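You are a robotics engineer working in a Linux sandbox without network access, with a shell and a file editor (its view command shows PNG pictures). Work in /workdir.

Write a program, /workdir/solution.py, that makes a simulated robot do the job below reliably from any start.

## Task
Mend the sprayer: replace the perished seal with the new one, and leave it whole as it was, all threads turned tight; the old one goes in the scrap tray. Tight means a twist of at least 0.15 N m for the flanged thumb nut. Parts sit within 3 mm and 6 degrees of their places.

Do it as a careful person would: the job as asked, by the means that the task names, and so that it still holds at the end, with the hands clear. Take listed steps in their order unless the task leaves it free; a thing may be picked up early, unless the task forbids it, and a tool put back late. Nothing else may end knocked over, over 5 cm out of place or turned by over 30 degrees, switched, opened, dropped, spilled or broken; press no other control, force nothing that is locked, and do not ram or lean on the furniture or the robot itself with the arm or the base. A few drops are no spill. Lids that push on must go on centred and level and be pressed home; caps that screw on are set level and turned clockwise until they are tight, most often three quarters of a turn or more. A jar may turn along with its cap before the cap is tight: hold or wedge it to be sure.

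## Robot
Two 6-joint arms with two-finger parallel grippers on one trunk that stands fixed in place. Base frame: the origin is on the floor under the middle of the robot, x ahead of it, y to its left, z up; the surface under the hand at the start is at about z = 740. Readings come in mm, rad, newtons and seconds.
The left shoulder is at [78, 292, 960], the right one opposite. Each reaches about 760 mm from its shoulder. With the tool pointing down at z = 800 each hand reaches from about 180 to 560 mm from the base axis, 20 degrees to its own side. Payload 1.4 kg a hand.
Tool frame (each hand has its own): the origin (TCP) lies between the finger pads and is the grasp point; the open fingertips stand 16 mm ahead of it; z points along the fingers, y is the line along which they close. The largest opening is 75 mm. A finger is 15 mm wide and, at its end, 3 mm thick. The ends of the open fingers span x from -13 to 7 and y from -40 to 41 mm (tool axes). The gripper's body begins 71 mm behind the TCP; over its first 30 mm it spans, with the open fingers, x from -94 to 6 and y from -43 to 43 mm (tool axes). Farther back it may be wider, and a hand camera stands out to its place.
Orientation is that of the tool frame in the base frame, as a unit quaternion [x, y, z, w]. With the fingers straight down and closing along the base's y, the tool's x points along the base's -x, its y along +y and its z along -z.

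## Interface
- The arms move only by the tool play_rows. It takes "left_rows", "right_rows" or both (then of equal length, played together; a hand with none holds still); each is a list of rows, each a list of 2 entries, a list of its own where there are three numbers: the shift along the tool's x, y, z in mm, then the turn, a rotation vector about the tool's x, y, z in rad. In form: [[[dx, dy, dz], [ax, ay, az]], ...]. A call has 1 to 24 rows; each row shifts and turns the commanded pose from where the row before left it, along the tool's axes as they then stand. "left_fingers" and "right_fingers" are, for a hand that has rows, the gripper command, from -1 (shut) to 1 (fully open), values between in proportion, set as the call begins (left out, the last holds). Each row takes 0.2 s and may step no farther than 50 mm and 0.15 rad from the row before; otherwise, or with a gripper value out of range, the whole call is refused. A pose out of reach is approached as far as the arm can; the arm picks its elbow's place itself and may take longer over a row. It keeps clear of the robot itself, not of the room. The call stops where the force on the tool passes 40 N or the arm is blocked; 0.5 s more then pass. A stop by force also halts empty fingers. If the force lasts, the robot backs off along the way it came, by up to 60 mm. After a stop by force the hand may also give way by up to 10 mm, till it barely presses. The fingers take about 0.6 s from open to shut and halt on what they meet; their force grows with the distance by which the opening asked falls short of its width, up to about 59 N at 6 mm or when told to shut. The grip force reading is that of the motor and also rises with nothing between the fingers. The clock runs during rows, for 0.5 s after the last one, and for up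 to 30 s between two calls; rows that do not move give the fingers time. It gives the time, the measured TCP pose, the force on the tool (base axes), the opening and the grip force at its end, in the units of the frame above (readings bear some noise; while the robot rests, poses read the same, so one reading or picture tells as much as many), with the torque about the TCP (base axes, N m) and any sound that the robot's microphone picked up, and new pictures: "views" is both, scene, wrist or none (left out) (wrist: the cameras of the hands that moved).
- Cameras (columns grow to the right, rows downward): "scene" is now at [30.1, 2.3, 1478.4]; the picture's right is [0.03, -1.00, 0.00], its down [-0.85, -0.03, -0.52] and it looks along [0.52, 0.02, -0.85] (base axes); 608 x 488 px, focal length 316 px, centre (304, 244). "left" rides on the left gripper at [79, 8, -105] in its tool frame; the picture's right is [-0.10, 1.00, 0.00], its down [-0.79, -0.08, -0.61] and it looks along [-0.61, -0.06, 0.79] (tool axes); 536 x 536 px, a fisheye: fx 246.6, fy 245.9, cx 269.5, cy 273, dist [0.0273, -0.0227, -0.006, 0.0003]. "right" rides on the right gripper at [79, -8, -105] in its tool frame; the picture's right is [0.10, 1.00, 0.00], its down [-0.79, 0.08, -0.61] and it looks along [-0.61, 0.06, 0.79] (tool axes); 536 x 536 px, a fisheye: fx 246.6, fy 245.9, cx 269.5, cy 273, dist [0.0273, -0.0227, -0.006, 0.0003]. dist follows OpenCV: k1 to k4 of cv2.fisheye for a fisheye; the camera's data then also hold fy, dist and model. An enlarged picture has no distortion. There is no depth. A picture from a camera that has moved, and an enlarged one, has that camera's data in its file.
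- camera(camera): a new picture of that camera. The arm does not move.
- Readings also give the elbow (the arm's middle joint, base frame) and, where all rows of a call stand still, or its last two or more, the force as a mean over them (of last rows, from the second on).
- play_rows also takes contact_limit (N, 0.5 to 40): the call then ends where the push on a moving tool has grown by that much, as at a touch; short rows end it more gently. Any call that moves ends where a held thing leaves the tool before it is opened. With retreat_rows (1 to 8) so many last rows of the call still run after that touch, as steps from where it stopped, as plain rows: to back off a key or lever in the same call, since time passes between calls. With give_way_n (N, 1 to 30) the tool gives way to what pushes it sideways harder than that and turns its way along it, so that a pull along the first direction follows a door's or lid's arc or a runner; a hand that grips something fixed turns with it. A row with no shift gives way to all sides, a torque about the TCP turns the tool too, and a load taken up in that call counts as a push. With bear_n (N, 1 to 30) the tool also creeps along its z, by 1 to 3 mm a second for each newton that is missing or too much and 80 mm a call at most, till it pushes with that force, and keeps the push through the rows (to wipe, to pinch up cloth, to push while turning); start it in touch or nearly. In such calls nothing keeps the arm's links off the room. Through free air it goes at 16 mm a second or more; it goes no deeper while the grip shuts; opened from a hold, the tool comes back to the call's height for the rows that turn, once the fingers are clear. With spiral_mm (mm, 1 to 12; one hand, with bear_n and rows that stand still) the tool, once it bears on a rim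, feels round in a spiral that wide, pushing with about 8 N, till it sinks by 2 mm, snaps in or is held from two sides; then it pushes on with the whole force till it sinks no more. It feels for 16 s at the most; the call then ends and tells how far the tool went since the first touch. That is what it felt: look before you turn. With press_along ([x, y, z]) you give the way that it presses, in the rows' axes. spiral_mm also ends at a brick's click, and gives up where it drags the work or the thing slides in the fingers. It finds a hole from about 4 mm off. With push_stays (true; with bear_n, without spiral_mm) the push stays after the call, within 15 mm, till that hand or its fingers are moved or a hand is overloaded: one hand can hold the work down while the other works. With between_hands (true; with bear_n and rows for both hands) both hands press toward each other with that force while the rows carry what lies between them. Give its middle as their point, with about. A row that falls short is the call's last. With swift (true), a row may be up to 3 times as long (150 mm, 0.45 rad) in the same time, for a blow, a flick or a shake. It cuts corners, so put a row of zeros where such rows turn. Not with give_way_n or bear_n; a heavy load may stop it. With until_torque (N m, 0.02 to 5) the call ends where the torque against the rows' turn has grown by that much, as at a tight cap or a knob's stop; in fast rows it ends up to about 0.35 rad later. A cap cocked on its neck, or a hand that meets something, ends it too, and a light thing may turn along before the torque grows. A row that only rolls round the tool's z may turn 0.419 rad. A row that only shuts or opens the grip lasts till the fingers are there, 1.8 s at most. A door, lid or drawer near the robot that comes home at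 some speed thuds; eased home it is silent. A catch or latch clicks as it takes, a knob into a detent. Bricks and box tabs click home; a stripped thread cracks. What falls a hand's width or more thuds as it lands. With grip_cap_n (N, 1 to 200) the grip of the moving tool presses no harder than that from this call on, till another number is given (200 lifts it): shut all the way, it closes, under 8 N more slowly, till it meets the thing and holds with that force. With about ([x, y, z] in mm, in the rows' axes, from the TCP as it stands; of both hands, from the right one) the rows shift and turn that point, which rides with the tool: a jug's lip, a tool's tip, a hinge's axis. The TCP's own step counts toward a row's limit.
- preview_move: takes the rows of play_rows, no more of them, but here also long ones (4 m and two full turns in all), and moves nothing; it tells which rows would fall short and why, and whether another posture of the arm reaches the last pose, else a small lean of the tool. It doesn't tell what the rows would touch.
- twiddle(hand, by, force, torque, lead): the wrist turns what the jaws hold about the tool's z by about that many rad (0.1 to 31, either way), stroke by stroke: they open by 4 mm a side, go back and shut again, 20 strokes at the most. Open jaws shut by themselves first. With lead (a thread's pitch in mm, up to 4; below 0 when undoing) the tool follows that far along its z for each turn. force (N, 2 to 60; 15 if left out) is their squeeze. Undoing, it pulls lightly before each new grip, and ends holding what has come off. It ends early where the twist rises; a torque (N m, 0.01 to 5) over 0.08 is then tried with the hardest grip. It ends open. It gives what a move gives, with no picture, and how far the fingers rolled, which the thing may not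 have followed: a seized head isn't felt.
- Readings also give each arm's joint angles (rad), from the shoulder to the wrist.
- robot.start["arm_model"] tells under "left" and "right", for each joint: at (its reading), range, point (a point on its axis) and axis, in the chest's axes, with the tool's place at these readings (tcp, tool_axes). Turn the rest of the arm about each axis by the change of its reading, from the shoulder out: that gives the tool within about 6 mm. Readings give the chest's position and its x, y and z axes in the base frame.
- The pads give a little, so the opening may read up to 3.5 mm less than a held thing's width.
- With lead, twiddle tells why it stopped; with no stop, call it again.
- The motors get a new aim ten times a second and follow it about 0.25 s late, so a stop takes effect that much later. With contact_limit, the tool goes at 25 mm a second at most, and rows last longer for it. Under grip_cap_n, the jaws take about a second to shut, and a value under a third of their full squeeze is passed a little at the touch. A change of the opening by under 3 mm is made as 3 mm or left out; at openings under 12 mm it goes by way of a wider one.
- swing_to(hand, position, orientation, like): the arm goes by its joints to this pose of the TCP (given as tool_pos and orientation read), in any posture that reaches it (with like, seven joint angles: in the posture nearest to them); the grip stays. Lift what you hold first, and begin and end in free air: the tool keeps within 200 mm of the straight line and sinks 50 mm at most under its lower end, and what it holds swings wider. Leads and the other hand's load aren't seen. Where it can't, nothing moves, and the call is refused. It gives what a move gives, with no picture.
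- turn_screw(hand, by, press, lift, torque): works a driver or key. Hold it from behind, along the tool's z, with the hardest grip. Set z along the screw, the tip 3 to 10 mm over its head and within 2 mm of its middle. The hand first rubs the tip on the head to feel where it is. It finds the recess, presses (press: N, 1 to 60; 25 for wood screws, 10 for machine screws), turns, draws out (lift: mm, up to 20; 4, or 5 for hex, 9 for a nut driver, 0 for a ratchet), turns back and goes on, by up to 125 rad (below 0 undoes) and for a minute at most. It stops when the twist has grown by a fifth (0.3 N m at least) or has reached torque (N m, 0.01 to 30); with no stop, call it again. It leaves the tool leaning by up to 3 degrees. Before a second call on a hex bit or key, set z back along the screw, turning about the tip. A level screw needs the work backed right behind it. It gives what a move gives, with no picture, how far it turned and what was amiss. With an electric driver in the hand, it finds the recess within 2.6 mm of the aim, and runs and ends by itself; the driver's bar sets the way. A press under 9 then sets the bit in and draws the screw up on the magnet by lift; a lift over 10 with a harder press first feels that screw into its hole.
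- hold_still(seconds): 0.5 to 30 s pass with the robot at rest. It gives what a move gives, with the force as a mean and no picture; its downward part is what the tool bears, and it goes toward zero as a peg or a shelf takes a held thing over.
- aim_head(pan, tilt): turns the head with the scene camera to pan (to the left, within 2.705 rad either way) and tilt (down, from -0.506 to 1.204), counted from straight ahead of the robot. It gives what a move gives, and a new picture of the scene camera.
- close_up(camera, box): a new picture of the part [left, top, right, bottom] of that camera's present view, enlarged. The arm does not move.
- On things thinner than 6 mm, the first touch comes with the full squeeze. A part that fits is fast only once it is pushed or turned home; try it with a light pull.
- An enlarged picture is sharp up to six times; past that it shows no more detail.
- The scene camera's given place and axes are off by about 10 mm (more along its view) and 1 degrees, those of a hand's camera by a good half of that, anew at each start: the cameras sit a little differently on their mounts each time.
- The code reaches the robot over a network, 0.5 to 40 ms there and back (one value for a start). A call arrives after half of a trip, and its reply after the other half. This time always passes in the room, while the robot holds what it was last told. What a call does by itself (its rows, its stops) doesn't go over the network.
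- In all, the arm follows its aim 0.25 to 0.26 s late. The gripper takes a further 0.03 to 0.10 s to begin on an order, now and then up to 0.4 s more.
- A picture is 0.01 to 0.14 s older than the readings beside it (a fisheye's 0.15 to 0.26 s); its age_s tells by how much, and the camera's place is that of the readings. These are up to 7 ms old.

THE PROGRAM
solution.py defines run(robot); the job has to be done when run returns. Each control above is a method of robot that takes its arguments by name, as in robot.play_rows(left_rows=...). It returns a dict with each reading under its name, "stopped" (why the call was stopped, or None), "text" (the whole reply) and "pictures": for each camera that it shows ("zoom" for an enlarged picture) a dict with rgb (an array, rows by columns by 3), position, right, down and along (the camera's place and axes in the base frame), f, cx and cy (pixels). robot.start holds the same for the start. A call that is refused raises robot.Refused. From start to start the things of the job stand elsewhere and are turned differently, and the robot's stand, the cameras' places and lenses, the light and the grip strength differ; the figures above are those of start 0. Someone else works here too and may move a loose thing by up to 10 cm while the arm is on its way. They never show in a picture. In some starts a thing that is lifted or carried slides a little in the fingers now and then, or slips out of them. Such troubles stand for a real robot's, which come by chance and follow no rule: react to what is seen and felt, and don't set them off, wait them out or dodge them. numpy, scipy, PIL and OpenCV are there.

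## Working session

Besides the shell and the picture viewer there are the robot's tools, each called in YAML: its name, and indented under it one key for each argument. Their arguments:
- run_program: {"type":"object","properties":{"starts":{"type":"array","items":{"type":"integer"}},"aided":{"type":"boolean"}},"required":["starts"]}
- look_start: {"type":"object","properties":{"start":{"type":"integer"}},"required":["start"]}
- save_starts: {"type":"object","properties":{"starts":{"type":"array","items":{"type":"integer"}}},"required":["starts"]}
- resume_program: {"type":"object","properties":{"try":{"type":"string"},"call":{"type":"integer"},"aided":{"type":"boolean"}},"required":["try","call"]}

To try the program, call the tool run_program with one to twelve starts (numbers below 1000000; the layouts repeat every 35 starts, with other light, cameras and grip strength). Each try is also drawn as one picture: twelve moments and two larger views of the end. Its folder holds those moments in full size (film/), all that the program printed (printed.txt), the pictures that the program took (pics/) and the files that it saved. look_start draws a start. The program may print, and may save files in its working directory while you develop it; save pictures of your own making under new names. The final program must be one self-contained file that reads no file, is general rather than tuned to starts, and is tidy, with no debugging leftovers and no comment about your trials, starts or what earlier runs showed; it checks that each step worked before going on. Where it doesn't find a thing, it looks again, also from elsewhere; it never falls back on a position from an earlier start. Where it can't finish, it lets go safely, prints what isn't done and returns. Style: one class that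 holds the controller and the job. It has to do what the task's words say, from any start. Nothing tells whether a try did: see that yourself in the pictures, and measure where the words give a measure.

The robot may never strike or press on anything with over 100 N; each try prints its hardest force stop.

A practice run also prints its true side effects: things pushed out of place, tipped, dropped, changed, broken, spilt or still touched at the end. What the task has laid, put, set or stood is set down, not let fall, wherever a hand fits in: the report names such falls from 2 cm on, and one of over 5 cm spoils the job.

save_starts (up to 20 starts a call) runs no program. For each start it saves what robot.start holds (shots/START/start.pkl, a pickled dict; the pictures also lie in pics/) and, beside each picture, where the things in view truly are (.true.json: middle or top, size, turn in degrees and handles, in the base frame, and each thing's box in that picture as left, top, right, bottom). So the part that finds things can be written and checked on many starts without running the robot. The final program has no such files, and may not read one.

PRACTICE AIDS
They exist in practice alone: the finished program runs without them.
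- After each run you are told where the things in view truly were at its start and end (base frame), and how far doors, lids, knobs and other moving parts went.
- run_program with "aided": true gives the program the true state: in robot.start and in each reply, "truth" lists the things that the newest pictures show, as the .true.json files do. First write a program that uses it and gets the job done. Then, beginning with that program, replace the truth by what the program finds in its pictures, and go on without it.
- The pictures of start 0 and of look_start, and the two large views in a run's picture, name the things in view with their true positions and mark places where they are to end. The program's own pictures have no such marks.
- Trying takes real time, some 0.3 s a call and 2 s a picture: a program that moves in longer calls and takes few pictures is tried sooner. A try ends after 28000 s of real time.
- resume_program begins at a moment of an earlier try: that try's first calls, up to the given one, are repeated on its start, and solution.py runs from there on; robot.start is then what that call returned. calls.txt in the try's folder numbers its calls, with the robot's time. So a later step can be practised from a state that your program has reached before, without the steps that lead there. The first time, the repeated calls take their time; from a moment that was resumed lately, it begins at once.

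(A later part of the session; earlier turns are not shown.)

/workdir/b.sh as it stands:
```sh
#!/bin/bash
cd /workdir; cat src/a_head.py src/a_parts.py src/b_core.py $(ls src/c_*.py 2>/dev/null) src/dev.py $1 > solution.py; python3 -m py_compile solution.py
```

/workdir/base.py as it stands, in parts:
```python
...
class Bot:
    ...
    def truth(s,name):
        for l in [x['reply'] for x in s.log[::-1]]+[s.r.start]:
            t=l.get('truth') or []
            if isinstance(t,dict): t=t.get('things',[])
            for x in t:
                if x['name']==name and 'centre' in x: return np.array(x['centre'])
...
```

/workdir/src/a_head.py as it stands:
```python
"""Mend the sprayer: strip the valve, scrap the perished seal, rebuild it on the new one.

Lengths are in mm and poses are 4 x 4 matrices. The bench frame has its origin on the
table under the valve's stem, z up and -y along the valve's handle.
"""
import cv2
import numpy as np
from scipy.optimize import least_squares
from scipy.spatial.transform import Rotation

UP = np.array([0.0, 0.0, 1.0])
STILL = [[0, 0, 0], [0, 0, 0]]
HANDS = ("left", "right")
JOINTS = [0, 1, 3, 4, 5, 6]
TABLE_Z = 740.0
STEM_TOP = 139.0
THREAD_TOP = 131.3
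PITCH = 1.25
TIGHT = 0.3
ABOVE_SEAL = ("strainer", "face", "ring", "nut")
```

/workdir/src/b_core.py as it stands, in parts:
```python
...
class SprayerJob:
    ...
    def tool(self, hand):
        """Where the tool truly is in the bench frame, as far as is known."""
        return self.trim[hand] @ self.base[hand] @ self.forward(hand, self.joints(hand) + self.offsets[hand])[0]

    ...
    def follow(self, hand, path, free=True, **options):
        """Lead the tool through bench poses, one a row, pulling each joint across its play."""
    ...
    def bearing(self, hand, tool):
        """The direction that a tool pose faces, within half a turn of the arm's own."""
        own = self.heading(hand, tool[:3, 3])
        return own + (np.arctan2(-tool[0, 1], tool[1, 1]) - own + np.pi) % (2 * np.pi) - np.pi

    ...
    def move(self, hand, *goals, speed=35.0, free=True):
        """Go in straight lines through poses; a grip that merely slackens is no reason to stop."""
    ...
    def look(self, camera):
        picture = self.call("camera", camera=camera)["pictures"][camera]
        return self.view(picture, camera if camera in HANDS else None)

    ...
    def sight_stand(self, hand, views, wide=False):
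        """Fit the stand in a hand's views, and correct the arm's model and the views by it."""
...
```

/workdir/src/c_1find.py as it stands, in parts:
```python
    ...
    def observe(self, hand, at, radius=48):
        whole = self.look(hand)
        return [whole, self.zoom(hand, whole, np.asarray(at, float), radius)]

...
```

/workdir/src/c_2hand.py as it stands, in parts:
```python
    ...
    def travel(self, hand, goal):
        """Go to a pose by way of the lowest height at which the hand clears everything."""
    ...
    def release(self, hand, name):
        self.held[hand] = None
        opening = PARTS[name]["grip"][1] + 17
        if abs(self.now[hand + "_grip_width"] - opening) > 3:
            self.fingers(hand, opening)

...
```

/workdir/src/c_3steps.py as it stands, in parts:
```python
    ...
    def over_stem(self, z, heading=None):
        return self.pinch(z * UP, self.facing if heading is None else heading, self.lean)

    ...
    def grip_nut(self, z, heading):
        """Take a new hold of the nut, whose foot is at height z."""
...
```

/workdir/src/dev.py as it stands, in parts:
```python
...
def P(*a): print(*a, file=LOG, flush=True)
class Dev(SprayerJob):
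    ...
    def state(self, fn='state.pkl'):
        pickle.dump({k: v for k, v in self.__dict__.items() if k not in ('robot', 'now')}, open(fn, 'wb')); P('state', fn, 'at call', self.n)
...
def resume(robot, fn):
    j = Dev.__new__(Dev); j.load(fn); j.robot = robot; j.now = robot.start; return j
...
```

```bash
cd /workdir && cat src/c_3steps.py
```

```text
    # ------------------------------------------------------------------ getting ready

    def stroke_ends(self, hand, lean):
        """The headings between which a hand can turn about the stem, or None if it cannot work there."""
        own = self.heading(hand, (0, 0, 0))
        if not all(self.reaches(hand, self.pinch(z * UP, own, lean)) for z in (75, 190)):
            return None
        ends = [own, own]
        for end, step in enumerate((-0.1, 0.1)):
            while (abs(ends[end] - own) < 1.55 and abs(ends[end]) < 2.1
                   and self.reaches(hand, self.pinch(150 * UP, ends[end] + step, lean))):
                ends[end] += step
        return tuple(ends)

    def choose_hand(self, hands):
        """Choose the hand that works on the stem, and its lean, for long strokes with little lean."""
        options = [(hand, lean, self.stroke_ends(hand, lean)) for hand in hands for lean in (0.18, 0.27, 0.36, 0.45)]
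        options = [option for option in options if option[2]]
        if not options:
            raise Unfinished("the sprayer is out of reach")
        self.hand, self.lean, self.stroke = max(
            options, key=lambda option: option[2][1] - option[2][0] - 3 * option[1] + 0.7 * (option[0] == "left"))
        self.facing = self.heading(self.hand, (0, 0, 0))

    def calibrate(self, hand):
        """Learn where a hand's camera and its tool truly are, from its fingertips and from the stand."""
        own, mounted = self.heading(hand, (0, 0, 0)), False
        self.fingers(hand, 75)
        for back, z, turn, lean in ((110, 240, 0, 0.1), (60, 225, 0, 0.3), (30, 200, 0.5, 0.35), (30, 200, -0.5, 0.35),
                                    (150, 215, 0.3, 0.3), (150, 215, -0.3, 0.3)):
            if len(self.sightings[hand]) == 3:
                break
            poses = (self.stance((-far * np.cos(own), -far * np.sin(own), z), own + turn, lean)
                     for far in range(back, 400, 30))
            self.travel(hand, next(pose for pose in poses if self.reaches(hand, pose)))
            mounted = mounted or self.find_fingers(hand)
            if mounted:
                self.sight_stand(hand, self.observe(hand, 120 * UP), wide=not self.sightings[hand])
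        if not self.sightings[hand]:
            raise Unfinished(f"the {hand} hand's camera could not be calibrated")

    def prepare(self):
        """Find the stand, the new seal and the tray, and get the working hand ready."""
        for hand in HANDS:
            self.park(hand)
        for pan, tilt in ((0, 0.9), (0.3, 1.0), (-0.3, 1.0), (None, None)):
            if self.find_stand():
                break
            if pan is None:
                raise Unfinished("the sprayer was not found")
            self.call("aim_head", pan=pan, tilt=tilt)
        for name in ("new seal", "tray"):
            self.lying[name] = self.search(name, np.zeros(3))
        self.choose_hand(HANDS)
        self.use(self.hand)
        self.choose_hand([self.hand])

    # ------------------------------------------------------------------ lying parts

    def approach(self, hand, name, lean):
        """Hover over a lying part and see exactly where it is; gives the pose that grips it, if in reach."""
        part, wrong = PARTS[name], []
        for _ in range(8):
            at = self.lying[name][:3, 3]
            heading = self.grip_heading(hand, name, at, lean)
            if heading is None:
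                return None
            self.use(hand)
            self.release(hand, name)
            self.travel(hand, self.pinch(at + (part["height"] + 24) * UP, heading, lean))
            views = self.observe(hand, at + part["height"] / 2 * UP, 52)
            pose = self.fit_part(views[1], name, [self.pose(at=at)], (30, 30, 10, 0.03, 0.03, 0.01), 0.1)
            if pose is None:
                wrong.append(at)
                pose = self.spot(views[0], name, at, 140, wrong)
            elif np.linalg.norm(pose[:3, 3] - at) < 16:
                self.lying[name] = pose
                return self.pinch(pose[:3, 3] + part["grip"][0] * UP, heading, lean)
            self.lying[name] = self.search(name, at, wrong) if pose is None else pose
        raise Unfinished(f"the {name} was not found")

    def take_lying(self, hand, name, lean):
        """Pick a part up from where it lies; tells whether the hand reaches it."""
        for _ in range(5):
            tool = self.approach(hand, name, lean)
            if tool is None:
                return False
            self.settle(hand, self.nudged(tool, (PARTS[name]["height"] + 2) * UP), 1.5, tries=2)
            if self.settle(hand, tool, 1.0, speed=10, tries=4) and self.grip(hand, name):
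                self.held[hand] = name, self.inverse(self.tool(hand)) @ self.lying[name]
                self.move(hand, self.nudged(tool, 22 * UP), speed=12)
                if self.sight_held(hand, self.observe(hand, self.held_at(hand))):
                    del self.lying[name]
                    return True
                self.move(hand, self.nudged(tool, 2 * UP), speed=12)
            self.release(hand, name)
            self.move(hand, self.nudged(tool, 30 * UP), speed=15)
        raise Unfinished(f"the {name} could not be picked up")

    def set_down(self, hand, at, heading):
        """Stand the held part at a place and let go; tells whether the place bore it at the right height."""
        name, goal = self.held[hand][0], self.holding(hand, at, heading)
        self.travel(hand, self.nudged(goal, 14 * UP))
        borne = self.lower(hand, goal, 15) < 8
        if borne:
            self.lying[name] = self.pose(at=self.held_at(hand))
            self.release(hand, name)
        self.move(hand, self.nudged(goal, 32 * UP), speed=15)
        return borne

    def lay_down(self, hand, taker, lean):
        """Lay the held part on a bare place from which a hand can take it again with this lean."""
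        name, body = self.held[hand][0], self.room[0, 3]
        for camera in (hand, "scene", hand):
            if camera == "scene":
                self.park(hand)
            places = [at for at in self.bare_places(self.look(camera))
                      if self.clearance(at[None]) > PARTS[name]["radius"] + 14 and (name != "nut" or at[2] == 0)]
            places.sort(key=lambda at: np.linalg.norm(at) + 2 * max(0, 300 - (at[0] - body)) + max(0, at[0]))
            while places:
                at = places[0]
                places = [other for other in places if np.linalg.norm(other - at) > 18]
                heading = self.best_heading(hand, at, lambda h: self.holding(hand, at, h), name, 9)
                if heading is None or self.grip_heading(taker, name, at, lean, 9) is None:
                    continue
                if self.set_down(hand, at, heading):
                    self.check_lying(hand, name)
                    return
        raise Unfinished(f"there is no room to lay the {name} down")

    def check_lying(self, hand, name):
        """See that a part lies where the hand has just left it, or else find it."""
        at = self.lying[name][:3, 3]
        views = self.observe(hand, at + PARTS[name]["height"] / 2 * UP)
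        pose = self.fit_part(views[1], name, [self.lying[name]], (30, 30, 10, 0.03, 0.03, 0.01), 0.08)
        if pose is None:
            self.locate(hand, name, at)
        else:
            self.lying[name] = pose

    def locate(self, hand, name, at):
        """Find a part that has gone astray from a point: on the stem, close by or anywhere."""
        self.lying.pop(name, None)
        if np.linalg.norm(at[:2]) > 45 or self.sight_on_stem(name) is None:
            near = np.array([at[0], at[1], 4.0])
            pose = self.spot(self.look(self.active), name, near, 140)
            self.lying[name] = self.search(name, near) if pose is None else pose

    def fetch(self, name, hand, lean):
        """Get a lying part into a hand; if it lies out of reach, it is first brought nearer."""
        for _ in range(3):
            if self.take_lying(hand, name, lean):
                return
            ways = ((helper, slant) for slant in (0.3, 0.1, 0.55) for helper in HANDS)
            helper = next((helper for helper, slant in ways if self.take_lying(helper, name, slant)), None)
            if helper is None:
                break
            self.lay_down(helper, hand, lean)
        raise Unfinished(f"the {name} lies out of reach")

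    def tray_heading(self, hand, pose_at):
        at = self.apply(self.lying["tray"], 4 * UP)
        return self.best_heading(hand, at, lambda heading: pose_at(at, heading), "old seal", but=["tray"])

    def scrap(self):
        """Lay the old seal in the tray, with a hand that reaches there."""
        for _ in range(8):
            hand, at = self.active, self.lying["tray"][:3, 3]
            holds = hand and self.held[hand]
            heading = self.tray_heading(hand, lambda at, h: self.holding(hand, at, h)) if holds else None
            if heading is None:
                ways = ((helper, lean) for lean in (0.25, 0.1, 0.5) for helper in HANDS[::-1]
                        if self.tray_heading(helper, lambda at, h: self.pinch(at, h, lean)) is not None)
                helper, lean = next(ways, (None, None))
                if helper is None:
                    break
                if holds:
                    self.lay_down(hand, helper, lean)
                self.fetch("old seal", helper, lean)
                continue
            self.travel(hand, self.holding(hand, at + 60 * UP, heading))
            tray = self.spot(self.look(hand), "tray", at, 120)
            self.lying["tray"] = self.search("tray", at) if tray is None else tray
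            self.use(hand)
            if tray is not None and np.linalg.norm(tray[:2, 3] - at[:2]) < 20:
                if self.set_down(hand, np.r_[tray[:2, 3], 4], heading):
                    self.check_lying(hand, "old seal")
                    return
        raise Unfinished("the tray could not be reached")

    def scrapped(self):
        if "old seal" not in self.lying:
            return False
        return np.abs(self.apply(self.inverse(self.lying["tray"]), self.lying["old seal"][:3, 3])[:2]).max() < 45

    # ------------------------------------------------------------------ parts on the stem

    def over_stem(self, z, heading=None):
        return self.pinch(z * UP, self.facing if heading is None else heading, self.lean)

    def sight_on_stem(self, name):
        """Look at the stem; gives the pose of a part that is on it and notes it in the stack, or None."""
        hand, part = self.hand, PARTS[name]
        self.use(hand)
        self.release(hand, name)
        self.travel(hand, self.over_stem(part["seat"] + part["height"] + (10 if name == "nut" else 22)))
        views, stem = self.observe(hand, (part["seat"] + 12) * UP, 50), [(-1, 4.8, 0, STEM_TOP - part["seat"])]
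        guesses = [self.pose(at=z * UP) for z in (part["seat"], part["seat"] + 7)]
        if name == "ring":
            aside = self.circle(1, 0)[0][::2]
            guesses += [self.pose(0.25 * np.cross(UP, way), 5 * way + (part["seat"] + 5) * UP) for way in aside]
        pose = self.fit_part(views[1], name, guesses, (10, 10, 10, 0.1, 0.1, 0.01), 0.06, stem)
        seen = None if pose is None else self.inverse(views[1]["pose"]) @ pose
        self.stack = [other for other in self.stack if other != name] + [name] * (pose is not None)
        self.sight_stand(hand, views)
        return None if pose is None else views[1]["pose"] @ seen

    def take_off(self, name):
        """Lift the topmost part off the stem.

        The ring collapses as it leaves the stem and then sinks in the grip, so it is taken deep and lifted briskly.
        """
        hand, part, sinks = self.hand, PARTS[name], 8 * (name == "ring")
        for _ in range(4):
            pose = self.sight_on_stem(name)
            if pose is None:
                return self.locate(hand, name, np.zeros(3))
            if name == "nut":
                return self.unscrew(pose[2, 3])
            tool = self.over_stem(part["seat"] - 10 if sinks else pose[2, 3] + part["grip"][0])
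            self.settle(hand, self.over_stem(pose[2, 3] + part["height"] + 4), 1.5, tries=2)
            if self.settle(hand, tool, 0.8, speed=10, tries=5) and self.grip(hand, name):
                return self.lift_off(name, pose[2, 3] - sinks, 25 if sinks else 10)
        raise Unfinished(f"the {name} could not be lifted off")

    def lift_off(self, name, z, speed):
        """Draw the gripped part, whose foot is at height z, up off the stem."""
        hand, tool = self.hand, self.tool(self.hand)
        self.held[hand] = name, self.inverse(tool) @ self.pose(at=z * UP)
        self.stack.remove(name)
        self.move(hand, self.nudged(tool, (STEM_TOP + 16 - z) * UP), speed=speed, free=False)
        self.sight_held(hand, self.observe(hand, self.held_at(hand)))

    def align(self):
        """See the held part and the stem in one picture; tells whether both were seen."""
        views = self.observe(self.hand, (STEM_TOP - 4) * UP, 58)
        return self.sight_held(self.hand, views) and self.sight_stand(self.hand, views)

    def thread_on(self):
        """Bring the held part over the stem and feel it in; tells whether it has entered."""
        hand, name = self.hand, self.held[self.hand][0]
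        mouth = (PARTS["face"]["seat"] + PARTS["face"]["height"] if name == "ring" else STEM_TOP) * UP
        self.travel(hand, self.holding(hand, (STEM_TOP + 22) * UP, self.facing))
        self.align()
        for attempt, (radius, angle) in enumerate([(0, 0), (0, 0)] + [(2.2, k * 2.4) for k in range(7)]):
            at = mouth + radius * np.array([np.cos(self.facing + angle), np.sin(self.facing + angle), 0])
            self.settle(hand, self.holding(hand, at + 5 * UP, self.facing), 1.0, 10, 4)
            if attempt % 3 != 2 and not self.align() and attempt < 2:
                continue
            self.settle(hand, self.holding(hand, at + 3 * UP, self.facing), 0.5, 8)
            self.move(hand, self.holding(hand, at - 7 * UP, self.facing), speed=3, free=False)
            if self.held_at(hand)[2] < mouth[2] - 4.5:
                return True
        self.move(hand, self.holding(hand, (STEM_TOP + 22) * UP, self.facing), speed=10)
        return False

    def put_on(self, name):
        """Put the held part on the stem and let it down to its seat."""
        hand = self.hand
        if not self.thread_on():
            self.lay_down(hand, hand, self.lean)
            return
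        self.lower(hand, self.holding(hand, (THREAD_TOP if name == "nut" else PARTS[name]["seat"]) * UP, self.facing))
        self.stack.append(name)
        self.held[hand] = None

    def seated(self, name):
        """Look whether a part sits in its place on the stem."""
        pose = self.sight_on_stem(name)
        return (pose is not None and np.abs(pose[:3, 3] - PARTS[name]["seat"] * UP).max() < 2.5
                and pose[2, 2] > np.cos(0.07))

    # ------------------------------------------------------------------ the nut

    def swing(self, z, heading, rise=0.0, rate=0.14, free=True, **options):
        """Turn the hand about the stem to a heading, with the fingertips at height z."""
        start = self.bearing(self.hand, self.tool(self.hand))
        shares = np.linspace(0, 1, int(abs(heading - start) / rate) + 3)[1:]
        path = [self.over_stem(z + share * rise, start + share * (heading - start)) for share in shares]
        return self.follow(self.hand, path, free, **options)

    def grip_nut(self, z, heading):
        """Take a new hold of the nut, whose foot is at height z."""
        hand, z = self.hand, z + PARTS["nut"]["grip"][0]
        for _ in range(3):
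            self.release(hand, "nut")
            self.swing(z, heading)
            self.settle(hand, self.over_stem(z, heading), 1.2, tries=3)
            if self.grip(hand, "nut"):
                return
            z += 3
        raise Unfinished("the nut could not be gripped")

    def comes_away(self):
        """Pull lightly at the gripped nut; tells whether it follows."""
        tool = self.tool(self.hand)
        self.move(self.hand, self.nudged(tool, 8 * UP), speed=5, free=False)
        if self.tool(self.hand)[2, 3] - tool[2, 3] > 4:
            return True
        self.move(self.hand, tool, speed=5, free=False)
        return False

    def unscrew(self, z):
        """Turn the nut, whose foot is at height z, off its thread, stroke by stroke, and lift it off."""
        hand, (low, high) = self.hand, self.stroke
        for heading in (high, low):
            self.swing(154, heading)
            self.sight_stand(hand, self.observe(hand, 125 * UP))
        self.move(hand, self.over_stem(z + 7, low), speed=10)
        rise = PITCH * (high - low) / (2 * np.pi)
        for _ in range(int(14 * PITCH / rise)):
            self.grip_nut(z, low)
            self.swing(z + 7, high, rise, free=False)
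            z = min(z + rise, THREAD_TOP)
            if z > THREAD_TOP - 1.2 and self.comes_away():
                self.lift_off("nut", z + 6, 10)
                self.swing(STEM_TOP + 23, self.facing)
                return
        raise Unfinished("the nut does not come off")

    def screw_on(self):
        """Turn the gripped nut down its thread until it is tight; tells whether it got tight."""
        (low, high), z, stops = self.stroke, THREAD_TOP, 0
        fall = PITCH * (high - low) / (2 * np.pi)
        self.swing(z + 7, high, free=False)
        for _ in range(int(12 * PITCH / fall)):
            if not self.swing(z + 5, low, -fall, free=False, until_torque=TIGHT):
                return True
            z = max(z - fall, PARTS["nut"]["seat"])
            self.grip_nut(z, high)
        return False

    # ------------------------------------------------------------------ the job

    def remove(self, name):
        """Get the topmost part off the sprayer and laid down; tells whether it then lies where it should."""
        if name in self.stack:
            self.take_off(name)
        if name == "old seal" and name not in self.stack and not self.scrapped():
            self.scrap()
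        elif self.held[self.hand]:
            self.lay_down(self.hand, self.hand, self.lean)
        return self.scrapped() if name == "old seal" else name in self.lying

    def mount_part(self, name):
        """Get a part onto the sprayer; tells whether it then sits in its place."""
        if name in self.stack:
            self.take_off(name)
        else:
            self.fetch(name, self.hand, self.lean)
        if not self.held[self.hand]:
            return False
        self.put_on(name)
        return name in self.stack and (name != "nut" or self.screw_on()) and self.seated(name)

    def persist(self, step, name):
        """Repeat a step until it has worked, finding the part again whenever it slips from the fingers."""
        for _ in range(6):
            try:
                if step(name):
                    return
            except Dropped:
                hand = self.active
                at = self.held_at(hand)
                self.release(hand, name)
                self.travel(hand, self.nudged(self.tool(hand), max(0, 170 - self.tool(hand)[2, 3]) * UP))
                self.locate(hand, name, at)
        raise Unfinished(f"the {name} could not be brought to its place")

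    def mend(self):
        self.prepare()
        for name in self.stack[::-1]:
            self.persist(self.remove, name)
        for name in ("new seal", *ABOVE_SEAL):
            self.persist(self.mount_part, name)
        self.use(None)
```

```bash
cd /workdir && cat src/dev.py e13.py off.py show.sh; ls runs | tail -30; ls runs/020_start14 | head -50
```

```text
import pickle, time, sys, traceback, os
np.set_printoptions(precision=2, suppress=True, linewidth=200)
LOG = open('dbg.txt', 'w') if __name__ != 'offline' else sys.stdout
def P(*a): print(*a, file=LOG, flush=True)
class Dev(SprayerJob):
    n = 0
    def call(self, name, **kw):
        r = super().call(name, **kw); self.n += 1
        if r.get('stopped'): P('  STOPPED', self.n, name, r['stopped'])
        if 'out of reach' in r['text'] and name != 'preview_move': P('  SHORT', self.n, [l for l in r['text'].split('\n') if 'out of reach' in l])
        extra = [l for l in r['text'].split('\n') if 'sound' in l or 'microphone' in l or 'heard' in l]
        if extra: P('  SOUND', self.n, extra)
        if r.get('truth'): self.truth = {t['name']: t for t in r['truth'] if 'centre' in t} | {k: v for k, v in getattr(self, 'truth', {}).items() if k not in [t['name'] for t in r['truth']]}
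        return r
    def st(self, h, tag=''):
        T = self.tool(h)
        P(f'[{self.n} t{self.now["time_s"]}]', tag, h[0], T[:3, 3], 'lag', np.round((self.aim[h] - self.joints(h)) * 1e3), 'F', self.now[h + '_force'], 'T', self.now[h + '_ft_torque'], 'w', self.now[h + '_grip_width'], self.now[h + '_grasp_force'])
    def keep(self, tag, **kw):
        def slim(v):
            if isinstance(v, dict) and 'image' in v: return {k: (x.astype(np.float16) if k == 'image' else x) for k, x in v.items() if not callable(x)}
            if isinstance(v, list): return [slim(x) for x in v]
            return v
        os.makedirs('k', exist_ok=True)
        pickle.dump({k: slim(v) for k, v in kw.items()} | dict(stack=list(self.stack), tag=tag), open(f'k/{self.n:04d}_{tag}.pkl', 'wb'))
    def state(self, fn='state.pkl'):
        pickle.dump({k: v for k, v in self.__dict__.items() if k not in ('robot', 'now')}, open(fn, 'wb')); P('state', fn, 'at call', self.n)
    def load(self, fn):
        self.__dict__.update(pickle.load(open(fn, 'rb')))
def resume(robot, fn):
    j = Dev.__new__(Dev); j.load(fn); j.robot = robot; j.now = robot.start; return j
NM={'nut':'flanged thumb nut','ring':'bumper ring','face':'spray face','strainer':'gauze strainer','old seal':'perished seal','new seal':'new seal','tray':'scrap tray'}
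def _tr(self,name):
    T=getattr(self,'truth',{})
    if NM[name] not in T or 'spray valve stand' not in T: return ''
    t=T[NM[name]]; s=T['spray valve stand']['centre']
    return f"true {[t['centre'][0]-s[0],t['centre'][1]-s[1]-21,t['centre'][2]-740-PARTS[name]['height']/2]} tilt {t['tilt']} yaw {t['yaw']}"
Dev.tr=_tr
def _observe(self,hand,at,radius=48):
    vs=SprayerJob.observe(self,hand,at,radius)
    self.keep('obs',views=vs,tool=self.tool(hand),truth=dict(getattr(self,'truth',{})),held=self.held[hand],hand=hand,lying=dict(self.lying)); return vs
Dev.observe=_observe
def _fit(self,*a,**k):
    r=SprayerJob.fit(self,*a,**k); self.shares=getattr(self,'shares',[])[-30:]+[r[1]]; return r
Dev.fit=_fit
def _fp(self,view,name,guesses,*a,**k):
    self.shares=[0]; T=SprayerJob.fit_part(self,view,name,guesses,*a,**k)
    P(f'   [{self.n}] fit',name,'q%.2f'%max(self.shares),None if T is None else (T[:3,3],np.degrees(T[:2,2])),'guess',guesses[0][:3,3],self.tr(name)); return T
Dev.fit_part=_fp
def _ss(self,hand,views,wide=False):
    self.shares=[0]; a=self.tool(hand); ok=SprayerJob.sight_stand(self,hand,views,wide)
    P(f'   [{self.n}] stand',hand[0],ok,'wide'*wide,'q%.2f'%max(self.shares),self.gap(self.tool(hand),a)*[1,1,1,57,57,57],'trim',self.trim[hand][:3,3]); return ok
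Dev.sight_stand=_ss
def _fg(self,hand,opening,force=None):
    w=SprayerJob.fingers(self,hand,opening,force)
    if force or 50<opening<57: self.st(hand,f'fingers {opening} {force}')
    return w
Dev.fingers=_fg

def _wrap(nm, show=True, save=False):
    f=getattr(SprayerJob,nm)
    def g(self,*a,**k):
        brief=[x if isinstance(x,str) else np.round(x,2).tolist() if isinstance(x,float) or (isinstance(x,np.ndarray) and x.ndim==1) else '.' for x in a]
        if save: self.state(f'st{self.n:04d}_{nm}.pkl')
        t=time.process_time(); n=self.n; r=f(self,*a,**k)
        rr=np.round(r[:3,3],1).tolist() if isinstance(r,np.ndarray) and r.ndim==2 else round(float(r),1) if isinstance(r,float) else r
        P(f'[{n}-{self.n} t{self.now["time_s"]}] {nm}',*brief,'->',rr)
        return r
    setattr(Dev,nm,g)
for _nm in ('search','spot','lower','set_down','thread_on','seated','comes_away','take_lying','sight_on_stem','find_stand','find_fingers','calibrate','lift_off'):
    _wrap(_nm)
for _nm in ('remove','mount_part','scrap','screw_on'): _wrap(_nm,save=True)
for _nm in ('locate','fetch','put_on','unscrew'): _wrap(_nm)
def _sw(self,z,heading,rise=0.,rate=.14,free=True,**o):
    r=SprayerJob.swing(self,z,heading,rise,rate,free,**o)
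    if not free: self.st(self.hand,f'swing z{z:.1f} to {heading:.2f} at {self.bearing(self.hand,self.tool(self.hand)):.2f} {r}')
    return r
Dev.swing=_sw
def run(robot):
    j=resume(robot,'/workdir/runs/016_start14/st0152_take_off.pkl'); h=j.hand
    try:
        for name in j.stack[::-1]: j.persist(j.remove,name)
        for name in ("new seal", *ABOVE_SEAL[:-1]): j.persist(j.mount_part,name)
        j.mount_part('nut')
    except Exception:
        P(traceback.format_exc())
    j.state()
import glob,pickle,json,numpy as np,cv2,sys
from PIL import Image
src=''.join(open('/workdir/'+f).read() for f in ['src/a_head.py','src/a_parts.py','src/b_core.py']+sorted(glob.glob('src/c_*.py',root_dir='/workdir'))+['src/dev.py'])
_n=__name__; __name__='offline'; exec(compile(src,'sol','exec')); __name__=_n
from vis import tile
class Fake:
    def __init__(s,n): s.start=pickle.load(open(f'/workdir/shots/{n}/start.pkl','rb'))
def job(n=0): return SprayerJob(Fake(n))
def kept(fn):
    d=pickle.load(open(fn,'rb'))
    for k,v in d.items():
        for x in (v if isinstance(v,list) else [v]):
            if isinstance(x,dict) and 'image' in x: x['image']=x['image'].astype(np.float32); x.setdefault('solids',[])
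    return d
def draw(j,v,items,k=1,reach=0.8,crop=None):
    im=cv2.resize(np.clip(v['image'],0,255).astype(np.uint8),None,fx=k,fy=k,interpolation=cv2.INTER_CUBIC)
    for shape,pose in items:
        m=j.match(v,shape,pose,reach)
        if m is None: continue
        for uv,o,tr,sp in zip(j.project(v,m[0]),m[2],m[3],m[4]):
            cv2.circle(im,(int(uv[0]*k),int(uv[1]*k)),1,(0,255,0) if abs(o)<2*sp and tr>.2 else (255,0,255),-1)
    return im if crop is None else im[crop[1]*k:crop[3]*k,crop[0]*k:crop[2]*k]
#!/bin/bash
sed -e 's/lag \[[^]]*\]//; s/array(//g; s/ trim .*//; s/ guess \[[^]]*\]//; s/ yaw .*//; s/  */ /g' $1/dbg.txt | grep -v "^state\|sight_on_stem\|lift_off" | cut -c1-170
003_start9
004_start9
005_start0
006_start0
007_start12
007_start6
008_start14
009_start6
010_start14
011_start14
012_start14
013_start14
014_start14
015_start14
016_start14
017_start14
018_start14
019_start14
020_start14
calls.txt
dbg.txt
film
film.png
k
pics
printed.txt
solution.py
st0152_remove.pkl
st0183_remove.pkl
st0209_remove.pkl
st0235_remove.pkl
st0247_scrap.pkl
st0314_mount_part.pkl
st0359_mount_part.pkl
st0399_mount_part.pkl
st0432_mount_part.pkl
st0463_mount_part.pkl
st0493_screw_on.pkl
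state.pkl
```

```bash
cd /workdir && ./show.sh runs/020_start14 | tail -75; cat runs/020_start14/printed.txt | tail -20; tail -5 runs/020_start14/calls.txt
```

```text
[407 t572.4] fingers 0 18 l [-108.83 -76.4 26.33] F [-0.1, 0.1, 0.5] T [0.03, 0.01, -0.03] w 39.2 14.3
 [410] fit face q0.92 ([-107.29, -82.16, 23.52]), [-0.04, 0.55])) true [-108.0, -79.0, 24.0] tilt 1
[399-410 t574.1] take_lying left face 0.18 -> True
[399-410 t574.1] fetch face left 0.18 -> None
 [413] fit face q0.90 ([ -0.36, 1.62, 160.5 ]), [ 0.15, -0.3 ])) true [-1.0, 1.0, 161.0] tilt 0
 [413] stand l True q0.77 [ 0.34 -1.5 0.45 0.07 0.08 -0.02]
 [419] fit face q0.90 ([ 0.31, -0.75, 144.84]), [-0.16, -0.1 ])) true [-1.0, 0.0, 145.0] tilt 0
 [419] stand l True q0.81 [-0.89 0.96 0.15 -0.04 -0.06 0.01]
[410-422 t588.1] thread_on -> True
[422-428 t594.6] lower left . -> -0.4
[410-428 t594.6] put_on face -> None
 [432] fit face q0.93 ([ -0.02, 0.03, 104.41]), [0.24, 0.08])) true [0.0, 0.0, 104.0] tilt 0
 [432] stand l True q0.84 [ 0.06 -0.26 -0.36 -0.05 -0.09 0.02]
[428-432 t597.1] seated face -> True
[399-432 t597.1] mount_part face -> True
 [438] fit ring q0.98 ([-98.09, 111.78, -1.77]), [0.38, 0.1 ])) true [-99.0, 113.0, 0.0] tilt 0
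[441 t609.6] fingers 0 25 l [-99.74 113.42 15.76] F [-0.3, -1.0, 1.6] T [0.02, -0.02, 0.04] w 30.5 22.9
 [444] fit ring q0.94 ([-94.04, 110.52, 23.79]), [-0.1 , 0.11])) true [-94.0, 112.0, 25.0] tilt 1
[432-444 t611.1] take_lying left ring 0.18 -> True
[432-444 t611.1] fetch ring left 0.18 -> None
 [447] fit ring q0.88 ([ -1.85, -0.87, 161.34]), [0.24, 0.21])) true [-1.0, 1.0, 161.0] tilt 0
 [447] stand l True q0.87 [ 1.13 0.52 -0.09 0.01 -0. 0.04]
 [451] fit ring q0.88 ([ -1.15, 0.87, 130.7 ]), [ 0.74, -0.24])) true [-2.0, 1.0, 129.0] tilt 0
 [451] stand l True q0.84 [-1.09 0.39 -0.61 0.12 0.06 0.03]
[444-455 t624.8] thread_on -> True
[455-459 t628.5] lower left . -> 0.0
[444-459 t628.5] put_on ring -> None
 [463] fit ring q0.86 ([ 0.86, -0.36, 113.35]), [0.45, 0.3 ])) true [1.0, 0.0, 114.0] tilt 0
 [463] stand l True q0.76 [-1.47 0.09 0.47 -0.13 -0.26 -0.07]
[459-463 t630.9] seated ring -> True
[432-463 t630.9] mount_part ring -> True
 [468] fit nut q0.93 ([-110.86, -1.1 , -4.31]), [ 0.44, -0.12])) true [-108.0, 2.0, 0.0] tilt 0
[471 t644.8] fingers 0 30 l [-110.82 0.81 19. ] F [-0.3, 1.2, 1.0] T [-0.06, -0.07, 0.01] w 26.5 30.1
 [474] fit nut q0.90 ([-110.6 , -2.38, 19.14]), [0.11, 0. ])) true [-109.0, 2.0, 22.0] tilt 0
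[463-474 t646.3] take_lying left nut 0.18 -> True
[463-474 t646.3] fetch nut left 0.18 -> None
 [477] fit nut q0.90 ([ -2.88, 1.36, 161.11]), [ 1.87, -0.93])) true [-2.0, 0.0, 162.0] tilt 1
 [477] stand l True q0.77 [-1.54 0.11 0.42 0.03 0.03 -0.03]
 [482] fit nut q0.87 ([ 2.04, -1.57, 142.94]), [-1.12, 1.01])) true [2.0, -1.0, 145.0] tilt 2
 [482] stand l True q0.77 [ 1.07 -0.27 0.27 -0.04 0.1 -0. ]
[474-490 t663.6] thread_on -> True
[490-493 t666.4] lower left . -> -1.8
[474-493 t666.4] put_on nut -> None
[494 t669.5] swing z138.3 to 1.06 at 1.06 True l [ -1.31 0.38 155.7 ] F [-0.5, 0.5, -0.6] T [-0.06, -0.01, -0.03] w 26.5 29.8
[496 t675.5] swing z136.3 to -2.14 at -2.13 True l [ -1.79 0.19 155.2 ] F [-2.2, 1.3, 0.4] T [-0.16, 0.01, 0.02] w 26.5 29.5
[502 t686.3] fingers 0 30 l [ -2.58 -0.63 155.45] F [-0.8, -0.1, 1.5] T [0.01, 0.02, -0.04] w 26.5 30.8
[503 t691.6] swing z135.7 to -2.14 at -2.13 True l [ -1.87 -0.01 155.07] F [0.4, -0.3, 2.5] T [0.09, 0.28, 0.09] w 26.5 30.5
[508 t702.0] fingers 0 30 l [ -2.15 -0.49 153.41] F [-0.8, 0.6, -0.1] T [0.04, -0.02, -0.04] w 26.8 30.4
[509 t707.3] swing z135.0 to -2.14 at -2.13 True l [ -1.71 0.72 152.68] F [-1.6, 1.9, 0.8] T [-0.02, 0.03, 0.02] w 26.5 29.4
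[514 t717.3] fingers 0 30 l [ -2.22 -0.59 153.34] F [0.4, -0.5, 0.6] T [0.03, 0.08, 0.02] w 26.8 30.5
[515 t722.7] swing z134.4 to -2.14 at -2.13 True l [ -1.6 0.38 152.44] F [-0.8, -0.2, 1.7] T [0.13, 0.26, 0.04] w 26.5 29.5
[519 t732.0] fingers 0 30 l [ -2.13 -0.2 152.38] F [-0.9, 0.6, 1.2] T [-0.06, -0.07, 0.01] w 26.8 30.0
[520 t737.3] swing z133.8 to -2.14 at -2.13 True l [ -1.85 0.29 151.6 ] F [-1.0, 0.6, 0.1] T [0.03, 0.13, 0.04] w 26.5 29.1
[523 t745.9] fingers 0 30 l [ -1.5 0.89 152.63] F [-0.2, 0.4, -0.4] T [-0.03, -0.01, 0.02] w 26.8 30.8
[524 t751.2] swing z133.1 to -2.14 at -2.13 True l [ -2.07 -0.34 151.94] F [-0.7, 0.7, 1.6] T [0.07, 0.14, 0.04] w 26.8 30.0
[528 t760.5] fingers 0 30 l [ -1.99 0.28 151.32] F [-0.8, 0.5, 0.2] T [0.04, -0.03, 0.0] w 26.8 30.5
[529 t765.9] swing z132.5 to -2.14 at -2.13 True l [ -1.54 0.81 150.37] F [-2.2, 1.6, 2.6] T [-0.11, -0.02, 0.07] w 26.8 29.5
[533 t775.1] fingers 0 30 l [ -2.29 -0.23 150.22] F [-1.0, -0.6, 0.1] T [-0.01, -0.01, 0.02] w 27.0 30.0
[534 t780.5] swing z131.8 to -2.14 at -2.14 True l [ -1.89 -0.02 149.39] F [-0.1, 0.8, 1.5] T [-0.09, -0.03, 0.05] w 26.8 30.1
[538 t789.8] fingers 0 30 l [ -1.97 0.09 150.64] F [1.6, -0.1, 0.9] T [0.04, 0.09, 0.01] w 27.0 30.4
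[539 t795.1] swing z131.2 to -2.14 at -2.14 True l [ -2.03 0.3 149.67] F [-3.1, 1.0, 0.8] T [-0.05, -0.19, 0.0] w 27.0 30.2
[544 t805.1] fingers 0 30 l [ -2.59 -0.74 149.14] F [-0.1, -0.3, 1.9] T [0.06, 0.14, -0.03] w 27.0 29.8
[545 t810.5] swing z130.6 to -2.14 at -2.14 True l [ -1.44 1.26 148.48] F [-1.9, 1.4, 1.7] T [0.07, 0.03, 0.05] w 27.0 30.6
[552 t821.9] fingers 0 30 l [ -2.08 0.11 147.61] F [0.2, -1.0, -0.6] T [0.09, 0.12, -0.01] w 27.0 30.4
[553 t827.3] swing z129.9 to -2.14 at -2.14 True l [ -1.57 0.47 146.7 ] F [-2.6, 1.2, 2.0] T [0.09, 0.16, 0.05] w 27.0 30.0
[559 t838.0] fingers 0 30 l [ -2.66 -0.87 147.25] F [-0.3, -1.4, -0.4] T [0.08, 0.11, 0.01] w 27.0 30.9
[560 t843.3] swing z129.3 to -2.14 at -2.13 True l [ -1.4 1.25 146.37] F [-2.2, 1.4, 0.6] T [0.11, 0.06, 0.07] w 27.0 30.3
[565 t853.4] fingers 0 30 l [ -2.66 -1.25 146.5 ] F [0.1, -0.8, 1.7] T [0.07, 0.06, -0.04] w 27.0 30.9
 STOPPED 566 play_rows stopped in row 7 (left hand): the torque grew by the amount asked; the commanded pose is now the measured one
[566 t856.0] swing z129.0 to -2.14 at 0.41 False l [ -1.13 -0.18 146.32] F [0.5, -0.7, 2.4] T [-0.03, 0.07, -0.01] w 26.5 28.3
[493-566 t856.0] screw_on -> True
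 [570] fit nut q0.87 ([ -2.29, -0.77, 123.87]), [0.24, 0.08])) true [0.0, 0.0, 124.0] tilt 0
 [570] stand l True q0.76 [ 2.26 0.55 0.22 -0.01 0.01 0.07]
[566-570 t861.5] seated nut -> True
[463-570 t861.5] mount_part nut -> True
566 856.0 s play_rows
567 857.1 s play_rows
568 861.5 s play_rows
569 861.5 s camera
570 861.5 s close_up
```

```bash
cd /workdir && ./show.sh runs/015_start14 | head -80; cat shots/14/pics/*scene.true.json | head -80
```

```text
[2-4 t5.1] find_stand -> True
[6-6 t5.1] spot . new seal [60.0, 240.0, 4.0] . . -> [-4.0, 206.3, 12.8]
[4-6 t5.1] search new seal -> [-4.0, 206.3, 12.8]
[8-8 t5.1] spot . tray [60.0, -80.0, 4.0] . . -> None
[9-9 t5.1] spot . tray [-100.0, -80.0, 4.0] . . -> None
[10-10 t5.1] spot . tray [60.0, -240.0, 4.0] . . -> [-5.7, -227.6, 15.1]
[6-10 t5.1] search tray -> [-5.7, -227.6, 15.1]
[12-14 t11.6] find_fingers left -> True
 [16] stand l True wide q0.87 [-8.54 -5.39 1.69 -1.77 -2.05 0.22]
 [19] stand l True q0.89 [-0.41 -0.02 -0.01 0.13 -0.02 -0.08]
 [22] stand l True q0.89 [ 0.44 1.87 -0.64 0.13 0.25 0.03]
[10-22 t22.1] calibrate left -> None
left 0.18 (np.float64(-2.140118363207516), np.float64(1.0598816367924848)) -0.540118363207515 {'new seal': [ -3.99, 206.31, 12.8 ]), 'tray': [ -5.7 , -227.57, 15.08])}
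 [27] stand l True q0.91 [-0.16 -0.4 -0.7 0.03 -0.02 -0.02]
 [30] stand l True q0.89 [ 0.74 -1.07 -0.25 -0.16 0.04 -0.21]
 [34] stand l True q0.84 [ 0.48 2.68 -0.08 -0.09 -0.15 0.25]
[37 t42.2] fingers 0 30 l [ 0.75 1.26 147.4 ] F [-0.4, 1.7, 0.5] T [0.0, -0.05, 0.04] w 27.0 29.8
[38 t47.6] swing z131.0 to 1.06 at 1.06 True l [ -0.11 1.56 148.2 ] F [0.6, -0.7, -3.6] T [0.18, 0.18, -0.05] w 27.0 29.8
[42 t56.9] fingers 0 30 l [ 0.01 0.51 149.63] F [0.0, -0.7, 0.9] T [0.05, 0.11, 0.01] w 27.0 29.7
[44 t62.9] swing z131.6 to 1.06 at 1.06 True l [ -0.2 1.16 149.94] F [0.0, 0.7, -0.3] T [0.13, 0.21, -0.03] w 27.0 30.1
[48 t72.2] fingers 0 30 l [ 0.19 0.72 150.89] F [0.7, -1.0, 0.6] T [0.03, 0.09, -0.02] w 26.8 31.0
[49 t77.5] swing z132.3 to 1.06 at 1.06 True l [ 0.17 1.66 151.18] F [-1.0, 1.1, -0.5] T [-0.03, -0.13, -0.03] w 26.5 30.1
[54 t87.8] fingers 0 30 l [ 0.78 1.38 149.49] F [1.4, -0.9, 1.5] T [0.05, 0.23, 0.02] w 26.5 30.5
[55 t93.1] swing z132.9 to 1.06 at 1.06 True l [ 0.03 1.06 150.16] F [0.1, -0.2, 0.2] T [0.13, 0.25, -0.01] w 26.5 30.6
[61 t103.8] fingers 0 30 l [ 0.55 1.47 149.8 ] F [0.7, -0.2, 1.1] T [0.01, 0.07, 0.02] w 26.5 30.6
[62 t109.2] swing z133.5 to 1.06 at 1.06 True l [ 0.19 0.67 150.7 ] F [-0.2, 0.5, -0.1] T [-0.06, -0.21, -0.01] w 26.5 31.0
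[67 t119.3] fingers 0 30 l [ 0.37 1.45 149.94] F [0.3, 1.1, -0.1] T [-0.03, 0.05, 0.03] w 26.5 29.9
[68 t124.6] swing z134.2 to 1.06 at 1.06 True l [ 0.08 1.17 150.58] F [1.2, -0.5, -1.3] T [0.25, 0.29, -0.02] w 26.5 30.0
[72 t133.9] fingers 0 30 l [ 0.6 1.2 152.48] F [0.8, -0.4, -0.3] T [-0.01, 0.0, 0.0] w 26.8 30.5
[73 t139.3] swing z134.8 to 1.06 at 1.06 True l [ -0.32 0.4 152.77] F [0.6, -0.2, 0.0] T [0.21, 0.19, -0.02] w 26.8 29.8
[77 t148.6] fingers 0 30 l [ 1.11 2.22 152.68] F [-0.4, -0.5, 0.8] T [0.03, 0.03, 0.0] w 27.0 30.4
[78 t153.9] swing z135.5 to 1.06 at 1.06 True l [ -0.15 1.15 153.04] F [0.4, 0.1, 1.1] T [0.14, 0.15, -0.02] w 27.0 30.1
[84 t164.7] fingers 0 30 l [ 0.6 1.45 152.29] F [-1.4, -0.5, 0.1] T [0.0, 0.0, -0.02] w 27.0 30.4
[85 t170.2] swing z136.1 to 1.06 at 1.06 True l [ 0.23 1.68 153.05] F [-0.3, 0.4, -1.0] T [0.17, 0.21, -0.03] w 27.0 29.9
[88 t178.7] fingers 0 30 l [ 0.84 1.47 153.67] F [-1.9, 0.3, -0.1] T [0.0, 0.01, 0.01] w 27.0 30.1
[89 t184.1] swing z136.7 to 1.06 at 1.06 True l [ -0.44 0.74 154.2 ] F [-0.2, 0.6, -0.4] T [0.09, 0.15, -0.04] w 27.0 30.5
[89-91 t186.5] comes_away -> False
[95 t195.8] fingers 0 30 l [ 0.62 1.62 154.32] F [0.2, -0.7, -0.1] T [-0.03, 0.01, 0.0] w 27.0 31.0
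[96 t201.1] swing z137.4 to 1.06 at 1.06 True l [ -0.34 0.89 155.07] F [0.0, -0.5, 0.6] T [0.14, 0.23, -0.05] w 27.0 30.2
[96-98 t203.5] comes_away -> False
[101 t212.1] fingers 0 30 l [ 0.47 1.32 154.88] F [0.6, -1.0, -0.2] T [0.02, 0.0, 0.0] w 27.0 30.3
[103 t218.1] swing z138.0 to 1.06 at 1.06 True l [ 0.18 0.9 155.12] F [-0.2, 1.7, 2.9] T [0.1, 0.04, 0.01] w 27.0 30.6
[103-104 t219.6] comes_away -> True
 [107] fit nut q0.92 ([ -0.38, 3.4 , 150.27]), [1.12, 0.55])) true [0.0, 0.0, 151.0] tilt 1
[22-108 t224.6] unscrew -> None
[112-117 t235.4] lower left . . -> -1.8
[111-119 t238.2] set_down left [-105.0, 0.0, 0.0] -1.48 -> True
 [121] fit nut q0.89 ([-107.42, 0.02, -3.47]), [ 0.39, -0.04])) true [-108.0, 2.0, 0.0] tilt 0
 [125] fit ring q0.87 ([ 1.5 , 2.46, 112.99]), [0.1 , 0.02])) true [0.0, 0.0, 114.0] tilt 0
 [125] stand l True q0.85 [-1.5 -2.48 1.06 -0.05 -0.01 -0.02]
[128 t250.2] fingers 56.0 None l [ -2. 0.52 130.82] F [1.5, -0.8, 2.6] T [-0.03, -0.03, 0.02] w 57.0 6.6
 STOPPED 129 play_rows stopped in row 8 (left hand): the held thing left the tool; the commanded pose is now the measured one
Traceback (most recent call last):
 File "solution.py", line 1265, in run
 j.take_off(name); j.lay_down(h,h,j.lean)
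 ~~~~~~~~~~^^^^^^
 File "solution.py", line 1246, in g
 t=time.process_time(); n=self.n; r=f(self,*a,**k)
 ~^^^^^^^^^^^^^
 File "solution.py", line 1069, in take_off
 File "solution.py", line 1246, in g
 t=time.process_time(); n=self.n; r=f(self,*a,**k)
 ~^^^^^^^^^^^^^
 File "solution.py", line 290, in move
 return self.follow(hand, path[1:], free)
 ~~~~~~~~~~~^^^^^^^^^^^^^^^^^^^^^^
 File "solution.py", line 257, in follow
 if not self.play_rows(hand, rows, **options):
 ~~~~~~~~~~~~~~^^^^^^^^^^^^^^^^^^^^^^^
 File "solution.py", line 231, in play_rows
 raise Dropped
<run_path>.Dropped

{"time_s": 0.0, "things": [{"name": "new seal", "centre": [362.0, 316.0, 753.0], "size": [45.0, 45.0, 10.0], "yaw": -51.0, "tilt": 0, "foot_top_z": [748.0, 758.0], "box": [198, 227, 217, 244]}, {"name": "gauze strainer", "centre": [365.0, 111.0, 838.0], "size": [49.0, 49.0, 12.0], "yaw": -90.0, "tilt": 0, "foot_top_z": [832.0, 844.0], "box": [275, 232, 294, 239]}, {"name": "spray face", "centre": [365.0, 111.0, 854.0], "size": [53.0, 53.0, 20.0], "yaw": -90.0, "tilt": 0, "foot_top_z": [844.0, 864.0]}, {"name": "bumper ring", "centre": [365.0, 111.0, 859.0], "size": [58.0, 58.0, 10.0], "yaw": -90.0, "tilt": 0, "foot_top_z": [854.0, 864.0], "box": [270, 212, 296, 236]}, {"name": "flanged thumb nut", "centre": [365.0, 111.0, 874.0], "size": [47.0, 47.0, 20.0], "yaw": -90.0, "tilt": 0, "foot_top_z": [864.0, 884.0], "box": [272, 213, 293, 232]}, {"name": "perished seal", "centre": [365.0, 111.0, 827.0], "size": [45.0, 45.0, 10.0], "yaw": -90.0, "tilt": 0, "foot_top_z": [822.0, 832.0]}, {"name": "scrap tray", "top": [370.0, -119.0, 744.0], "size": [116.0, 116.0], "yaw": 98.0}, {"name": "scrap tray", "centre": [370.0, -119.0, 755.0], "size": [130.0, 130.0, 30.0], "yaw": -82.0, "tilt": 0, "foot_top_z":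 [740.0, 770.0], "box": [347, 229, 405, 279]}, {"name": "yellow spares board", "centre": [364.0, 380.0, 744.0], "size": [200.0, 200.0, 8.0], "yaw": -93.0, "tilt": 0, "foot_top_z": [740.0, 748.0], "box": [133, 196, 232, 275]}, {"name": "green water glass", "centre": [402.0, -584.0, 784.0], "size": [58.0, 58.0, 80.0], "yaw": 90.0, "tilt": 180, "foot_top_z": [744.0, 824.0], "box": [544, 247, 586, 279]}, {"name": "red coffee beaker", "centre": [500.0, -584.0, 782.0], "size": [58.0, 58.0, 76.0], "yaw": 90.0, "tilt": 180, "foot_top_z": [744.0, 820.0], "box": [537, 213, 580, 244]}, {"name": "spray valve stand", "centre": [365.0, 90.0, 809.0], "size": [212.0, 110.0, 139.0], "yaw": -90.0, "tilt": 0, "foot_top_z": [740.0, 879.0], "box": [249, 218, 335, 269]}, {"name": "amber water glass", "centre": [598.0, -584.0, 781.0], "size": [58.0, 58.0, 74.0], "yaw": 90.0, "tilt": 180, "foot_top_z": [744.0, 818.0], "box": [530, 182, 569, 213]}, {"name": "red coffee beaker", "centre": [402.0, -664.0, 782.0], "size": [58.0, 58.0, 76.0], "yaw": 90.0, "tilt": 180, "foot_top_z": [744.0, 820.0]}, {"name": "white drip tray", "centre": [500.0, -664.0, 746.0], "size": [236.0, 300.0, 12.0], "yaw": -90.0, "tilt": 0, "foot_top_z": [740.0, 752.0], "box": [524, 187, 605, 289]}, {"name": "wash jet", "centre": [452.0, 600.0, 763.0], "size": [19.0, 19.0, 26.0], "yaw": 90.0, "tilt": 0, "foot_top_z": [750.0, 776.0], "box": [110, 188, 119, 196]}]}
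```

```bash
cd /workdir && cat > e14.py <<'EOF'
def run(robot):
    j=resume(robot,'/workdir/runs/015_start14/st0022_unscrew.pkl'); h=j.hand
    try:
        j.release(h,'nut')
        j.travel(h,j.over_stem(154))
        j.sight_stand(h,j.observe(h,125*UP))
        j.move(h,j.over_stem(131),speed=10)
        j.grip_nut(124,j.facing)
        def rep(tag,pic=False):
            if pic: j.look('scene')
            t=j.truth.get('flanged thumb nut',{})
            P(tag,'at %.3f'%(j.bearing(h,j.tool(h))-j.facing),'T',j.now[h+'_ft_torque'],'F',j.now[h+'_force'],'w',j.now[h+'_grip_width'],'yaw',t.get('yaw') if pic else '')
        rep('start',True)
        seq=list(np.arange(0.03,0.4,0.03))+[0.5,0.6,0.7,0.8]+[0.7,0.6,0.5,0.4,0.3]+list(np.arange(0.25,-0.9,-0.05))
        for i,a in enumerate(seq):
            j.follow(h,[j.over_stem(131,j.facing+a)]*3,free=False)
            rep('aim %.2f'%a,i%3==0)
        P(j.now['text'])
    except Exception:
        P(traceback.format_exc())
    j.state()
EOF
./b.sh e14.py
```

```text
(no output)
```

resume_program:
  try: "runs/015_start14"
  call: 22
  aided: true

```text
start 14: the program ran to its end; ended at 82 s after 68 calls; force stops 0; side effects: sh nut is still touched; picture: runs/021_start14/film.png
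truly, at the start (base frame, mm): new seal middle [362.0, 316.0, 753.0], turned -51.0 degrees; gauze strainer middle [365.0, 111.0, 838.0], turned -90.0 degrees; spray face middle [365.0, 111.0, 854.0], turned -90.0 degrees; bumper ring middle [365.0, 111.0, 859.0], turned -90.0 degrees; flanged thumb nut middle [365.0, 111.0, 874.0], turned -90.0 degrees; perished seal middle [365.0, 111.0, 827.0], turned -90.0 degrees; scrap tray top [370.0, -119.0, 744.0], turned 98.0 degrees; scrap tray middle [370.0, -119.0, 755.0], turned -82.0 degrees; yellow spares board middle [364.0, 380.0, 744.0], turned -93.0 degrees; green water glass middle [402.0, -584.0, 784.0], turned 90.0 degrees; red coffee beaker middle [500.0, -584.0, 782.0], turned 90.0 degrees; spray valve stand middle [365.0, 90.0, 809.0], turned -90.0 degrees; amber water glass middle [598.0, -584.0, 781.0], turned 90.0 degrees; red coffee beaker middle [402.0, -664.0, 782.0], turned 90.0 degrees; white drip tray middle [500.0, -664.0, 746.0], turned -90.0 degrees; wash jet middle [452.0, 600.0, 763.0], turned 90.0 degrees
truly, at the end (base frame, mm): new seal middle [362.0, 316.0, 753.0], turned -51.0 degrees; gauze strainer middle [365.0, 111.0, 838.0], turned -90.0 degrees; spray face middle [365.0, 111.0, 854.0], turned -90.0 degrees; bumper ring middle [365.0, 111.0, 859.0], turned -90.0 degrees; flanged thumb nut middle [365.0, 111.0, 874.0], turned -110.0 degrees; perished seal middle [365.0, 111.0, 827.0], turned -90.0 degrees; scrap tray top [370.0, -119.0, 744.0], turned 98.0 degrees; spray valve stand middle [365.0, 90.0, 809.0], turned -90.0 degrees; scrap tray middle [370.0, -119.0, 755.0], turned -82.0 degrees; green water glass middle [402.0, -584.0, 784.0], turned 90.0 degrees; leaflet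 middle [659.0, 42.0, 873.0], turned -81.0 degrees; yellow spares board middle [364.0, 380.0, 744.0], turned -93.0 degrees; red coffee beaker middle [402.0, -664.0, 782.0], turned 90.0 degrees; red coffee beaker middle [500.0, -584.0, 782.0], turned 90.0 degrees; amber water glass middle [598.0, -584.0, 781.0], turned 90.0 degrees; white drip tray middle [500.0, -664.0, 746.0], turned -90.0 degrees
```

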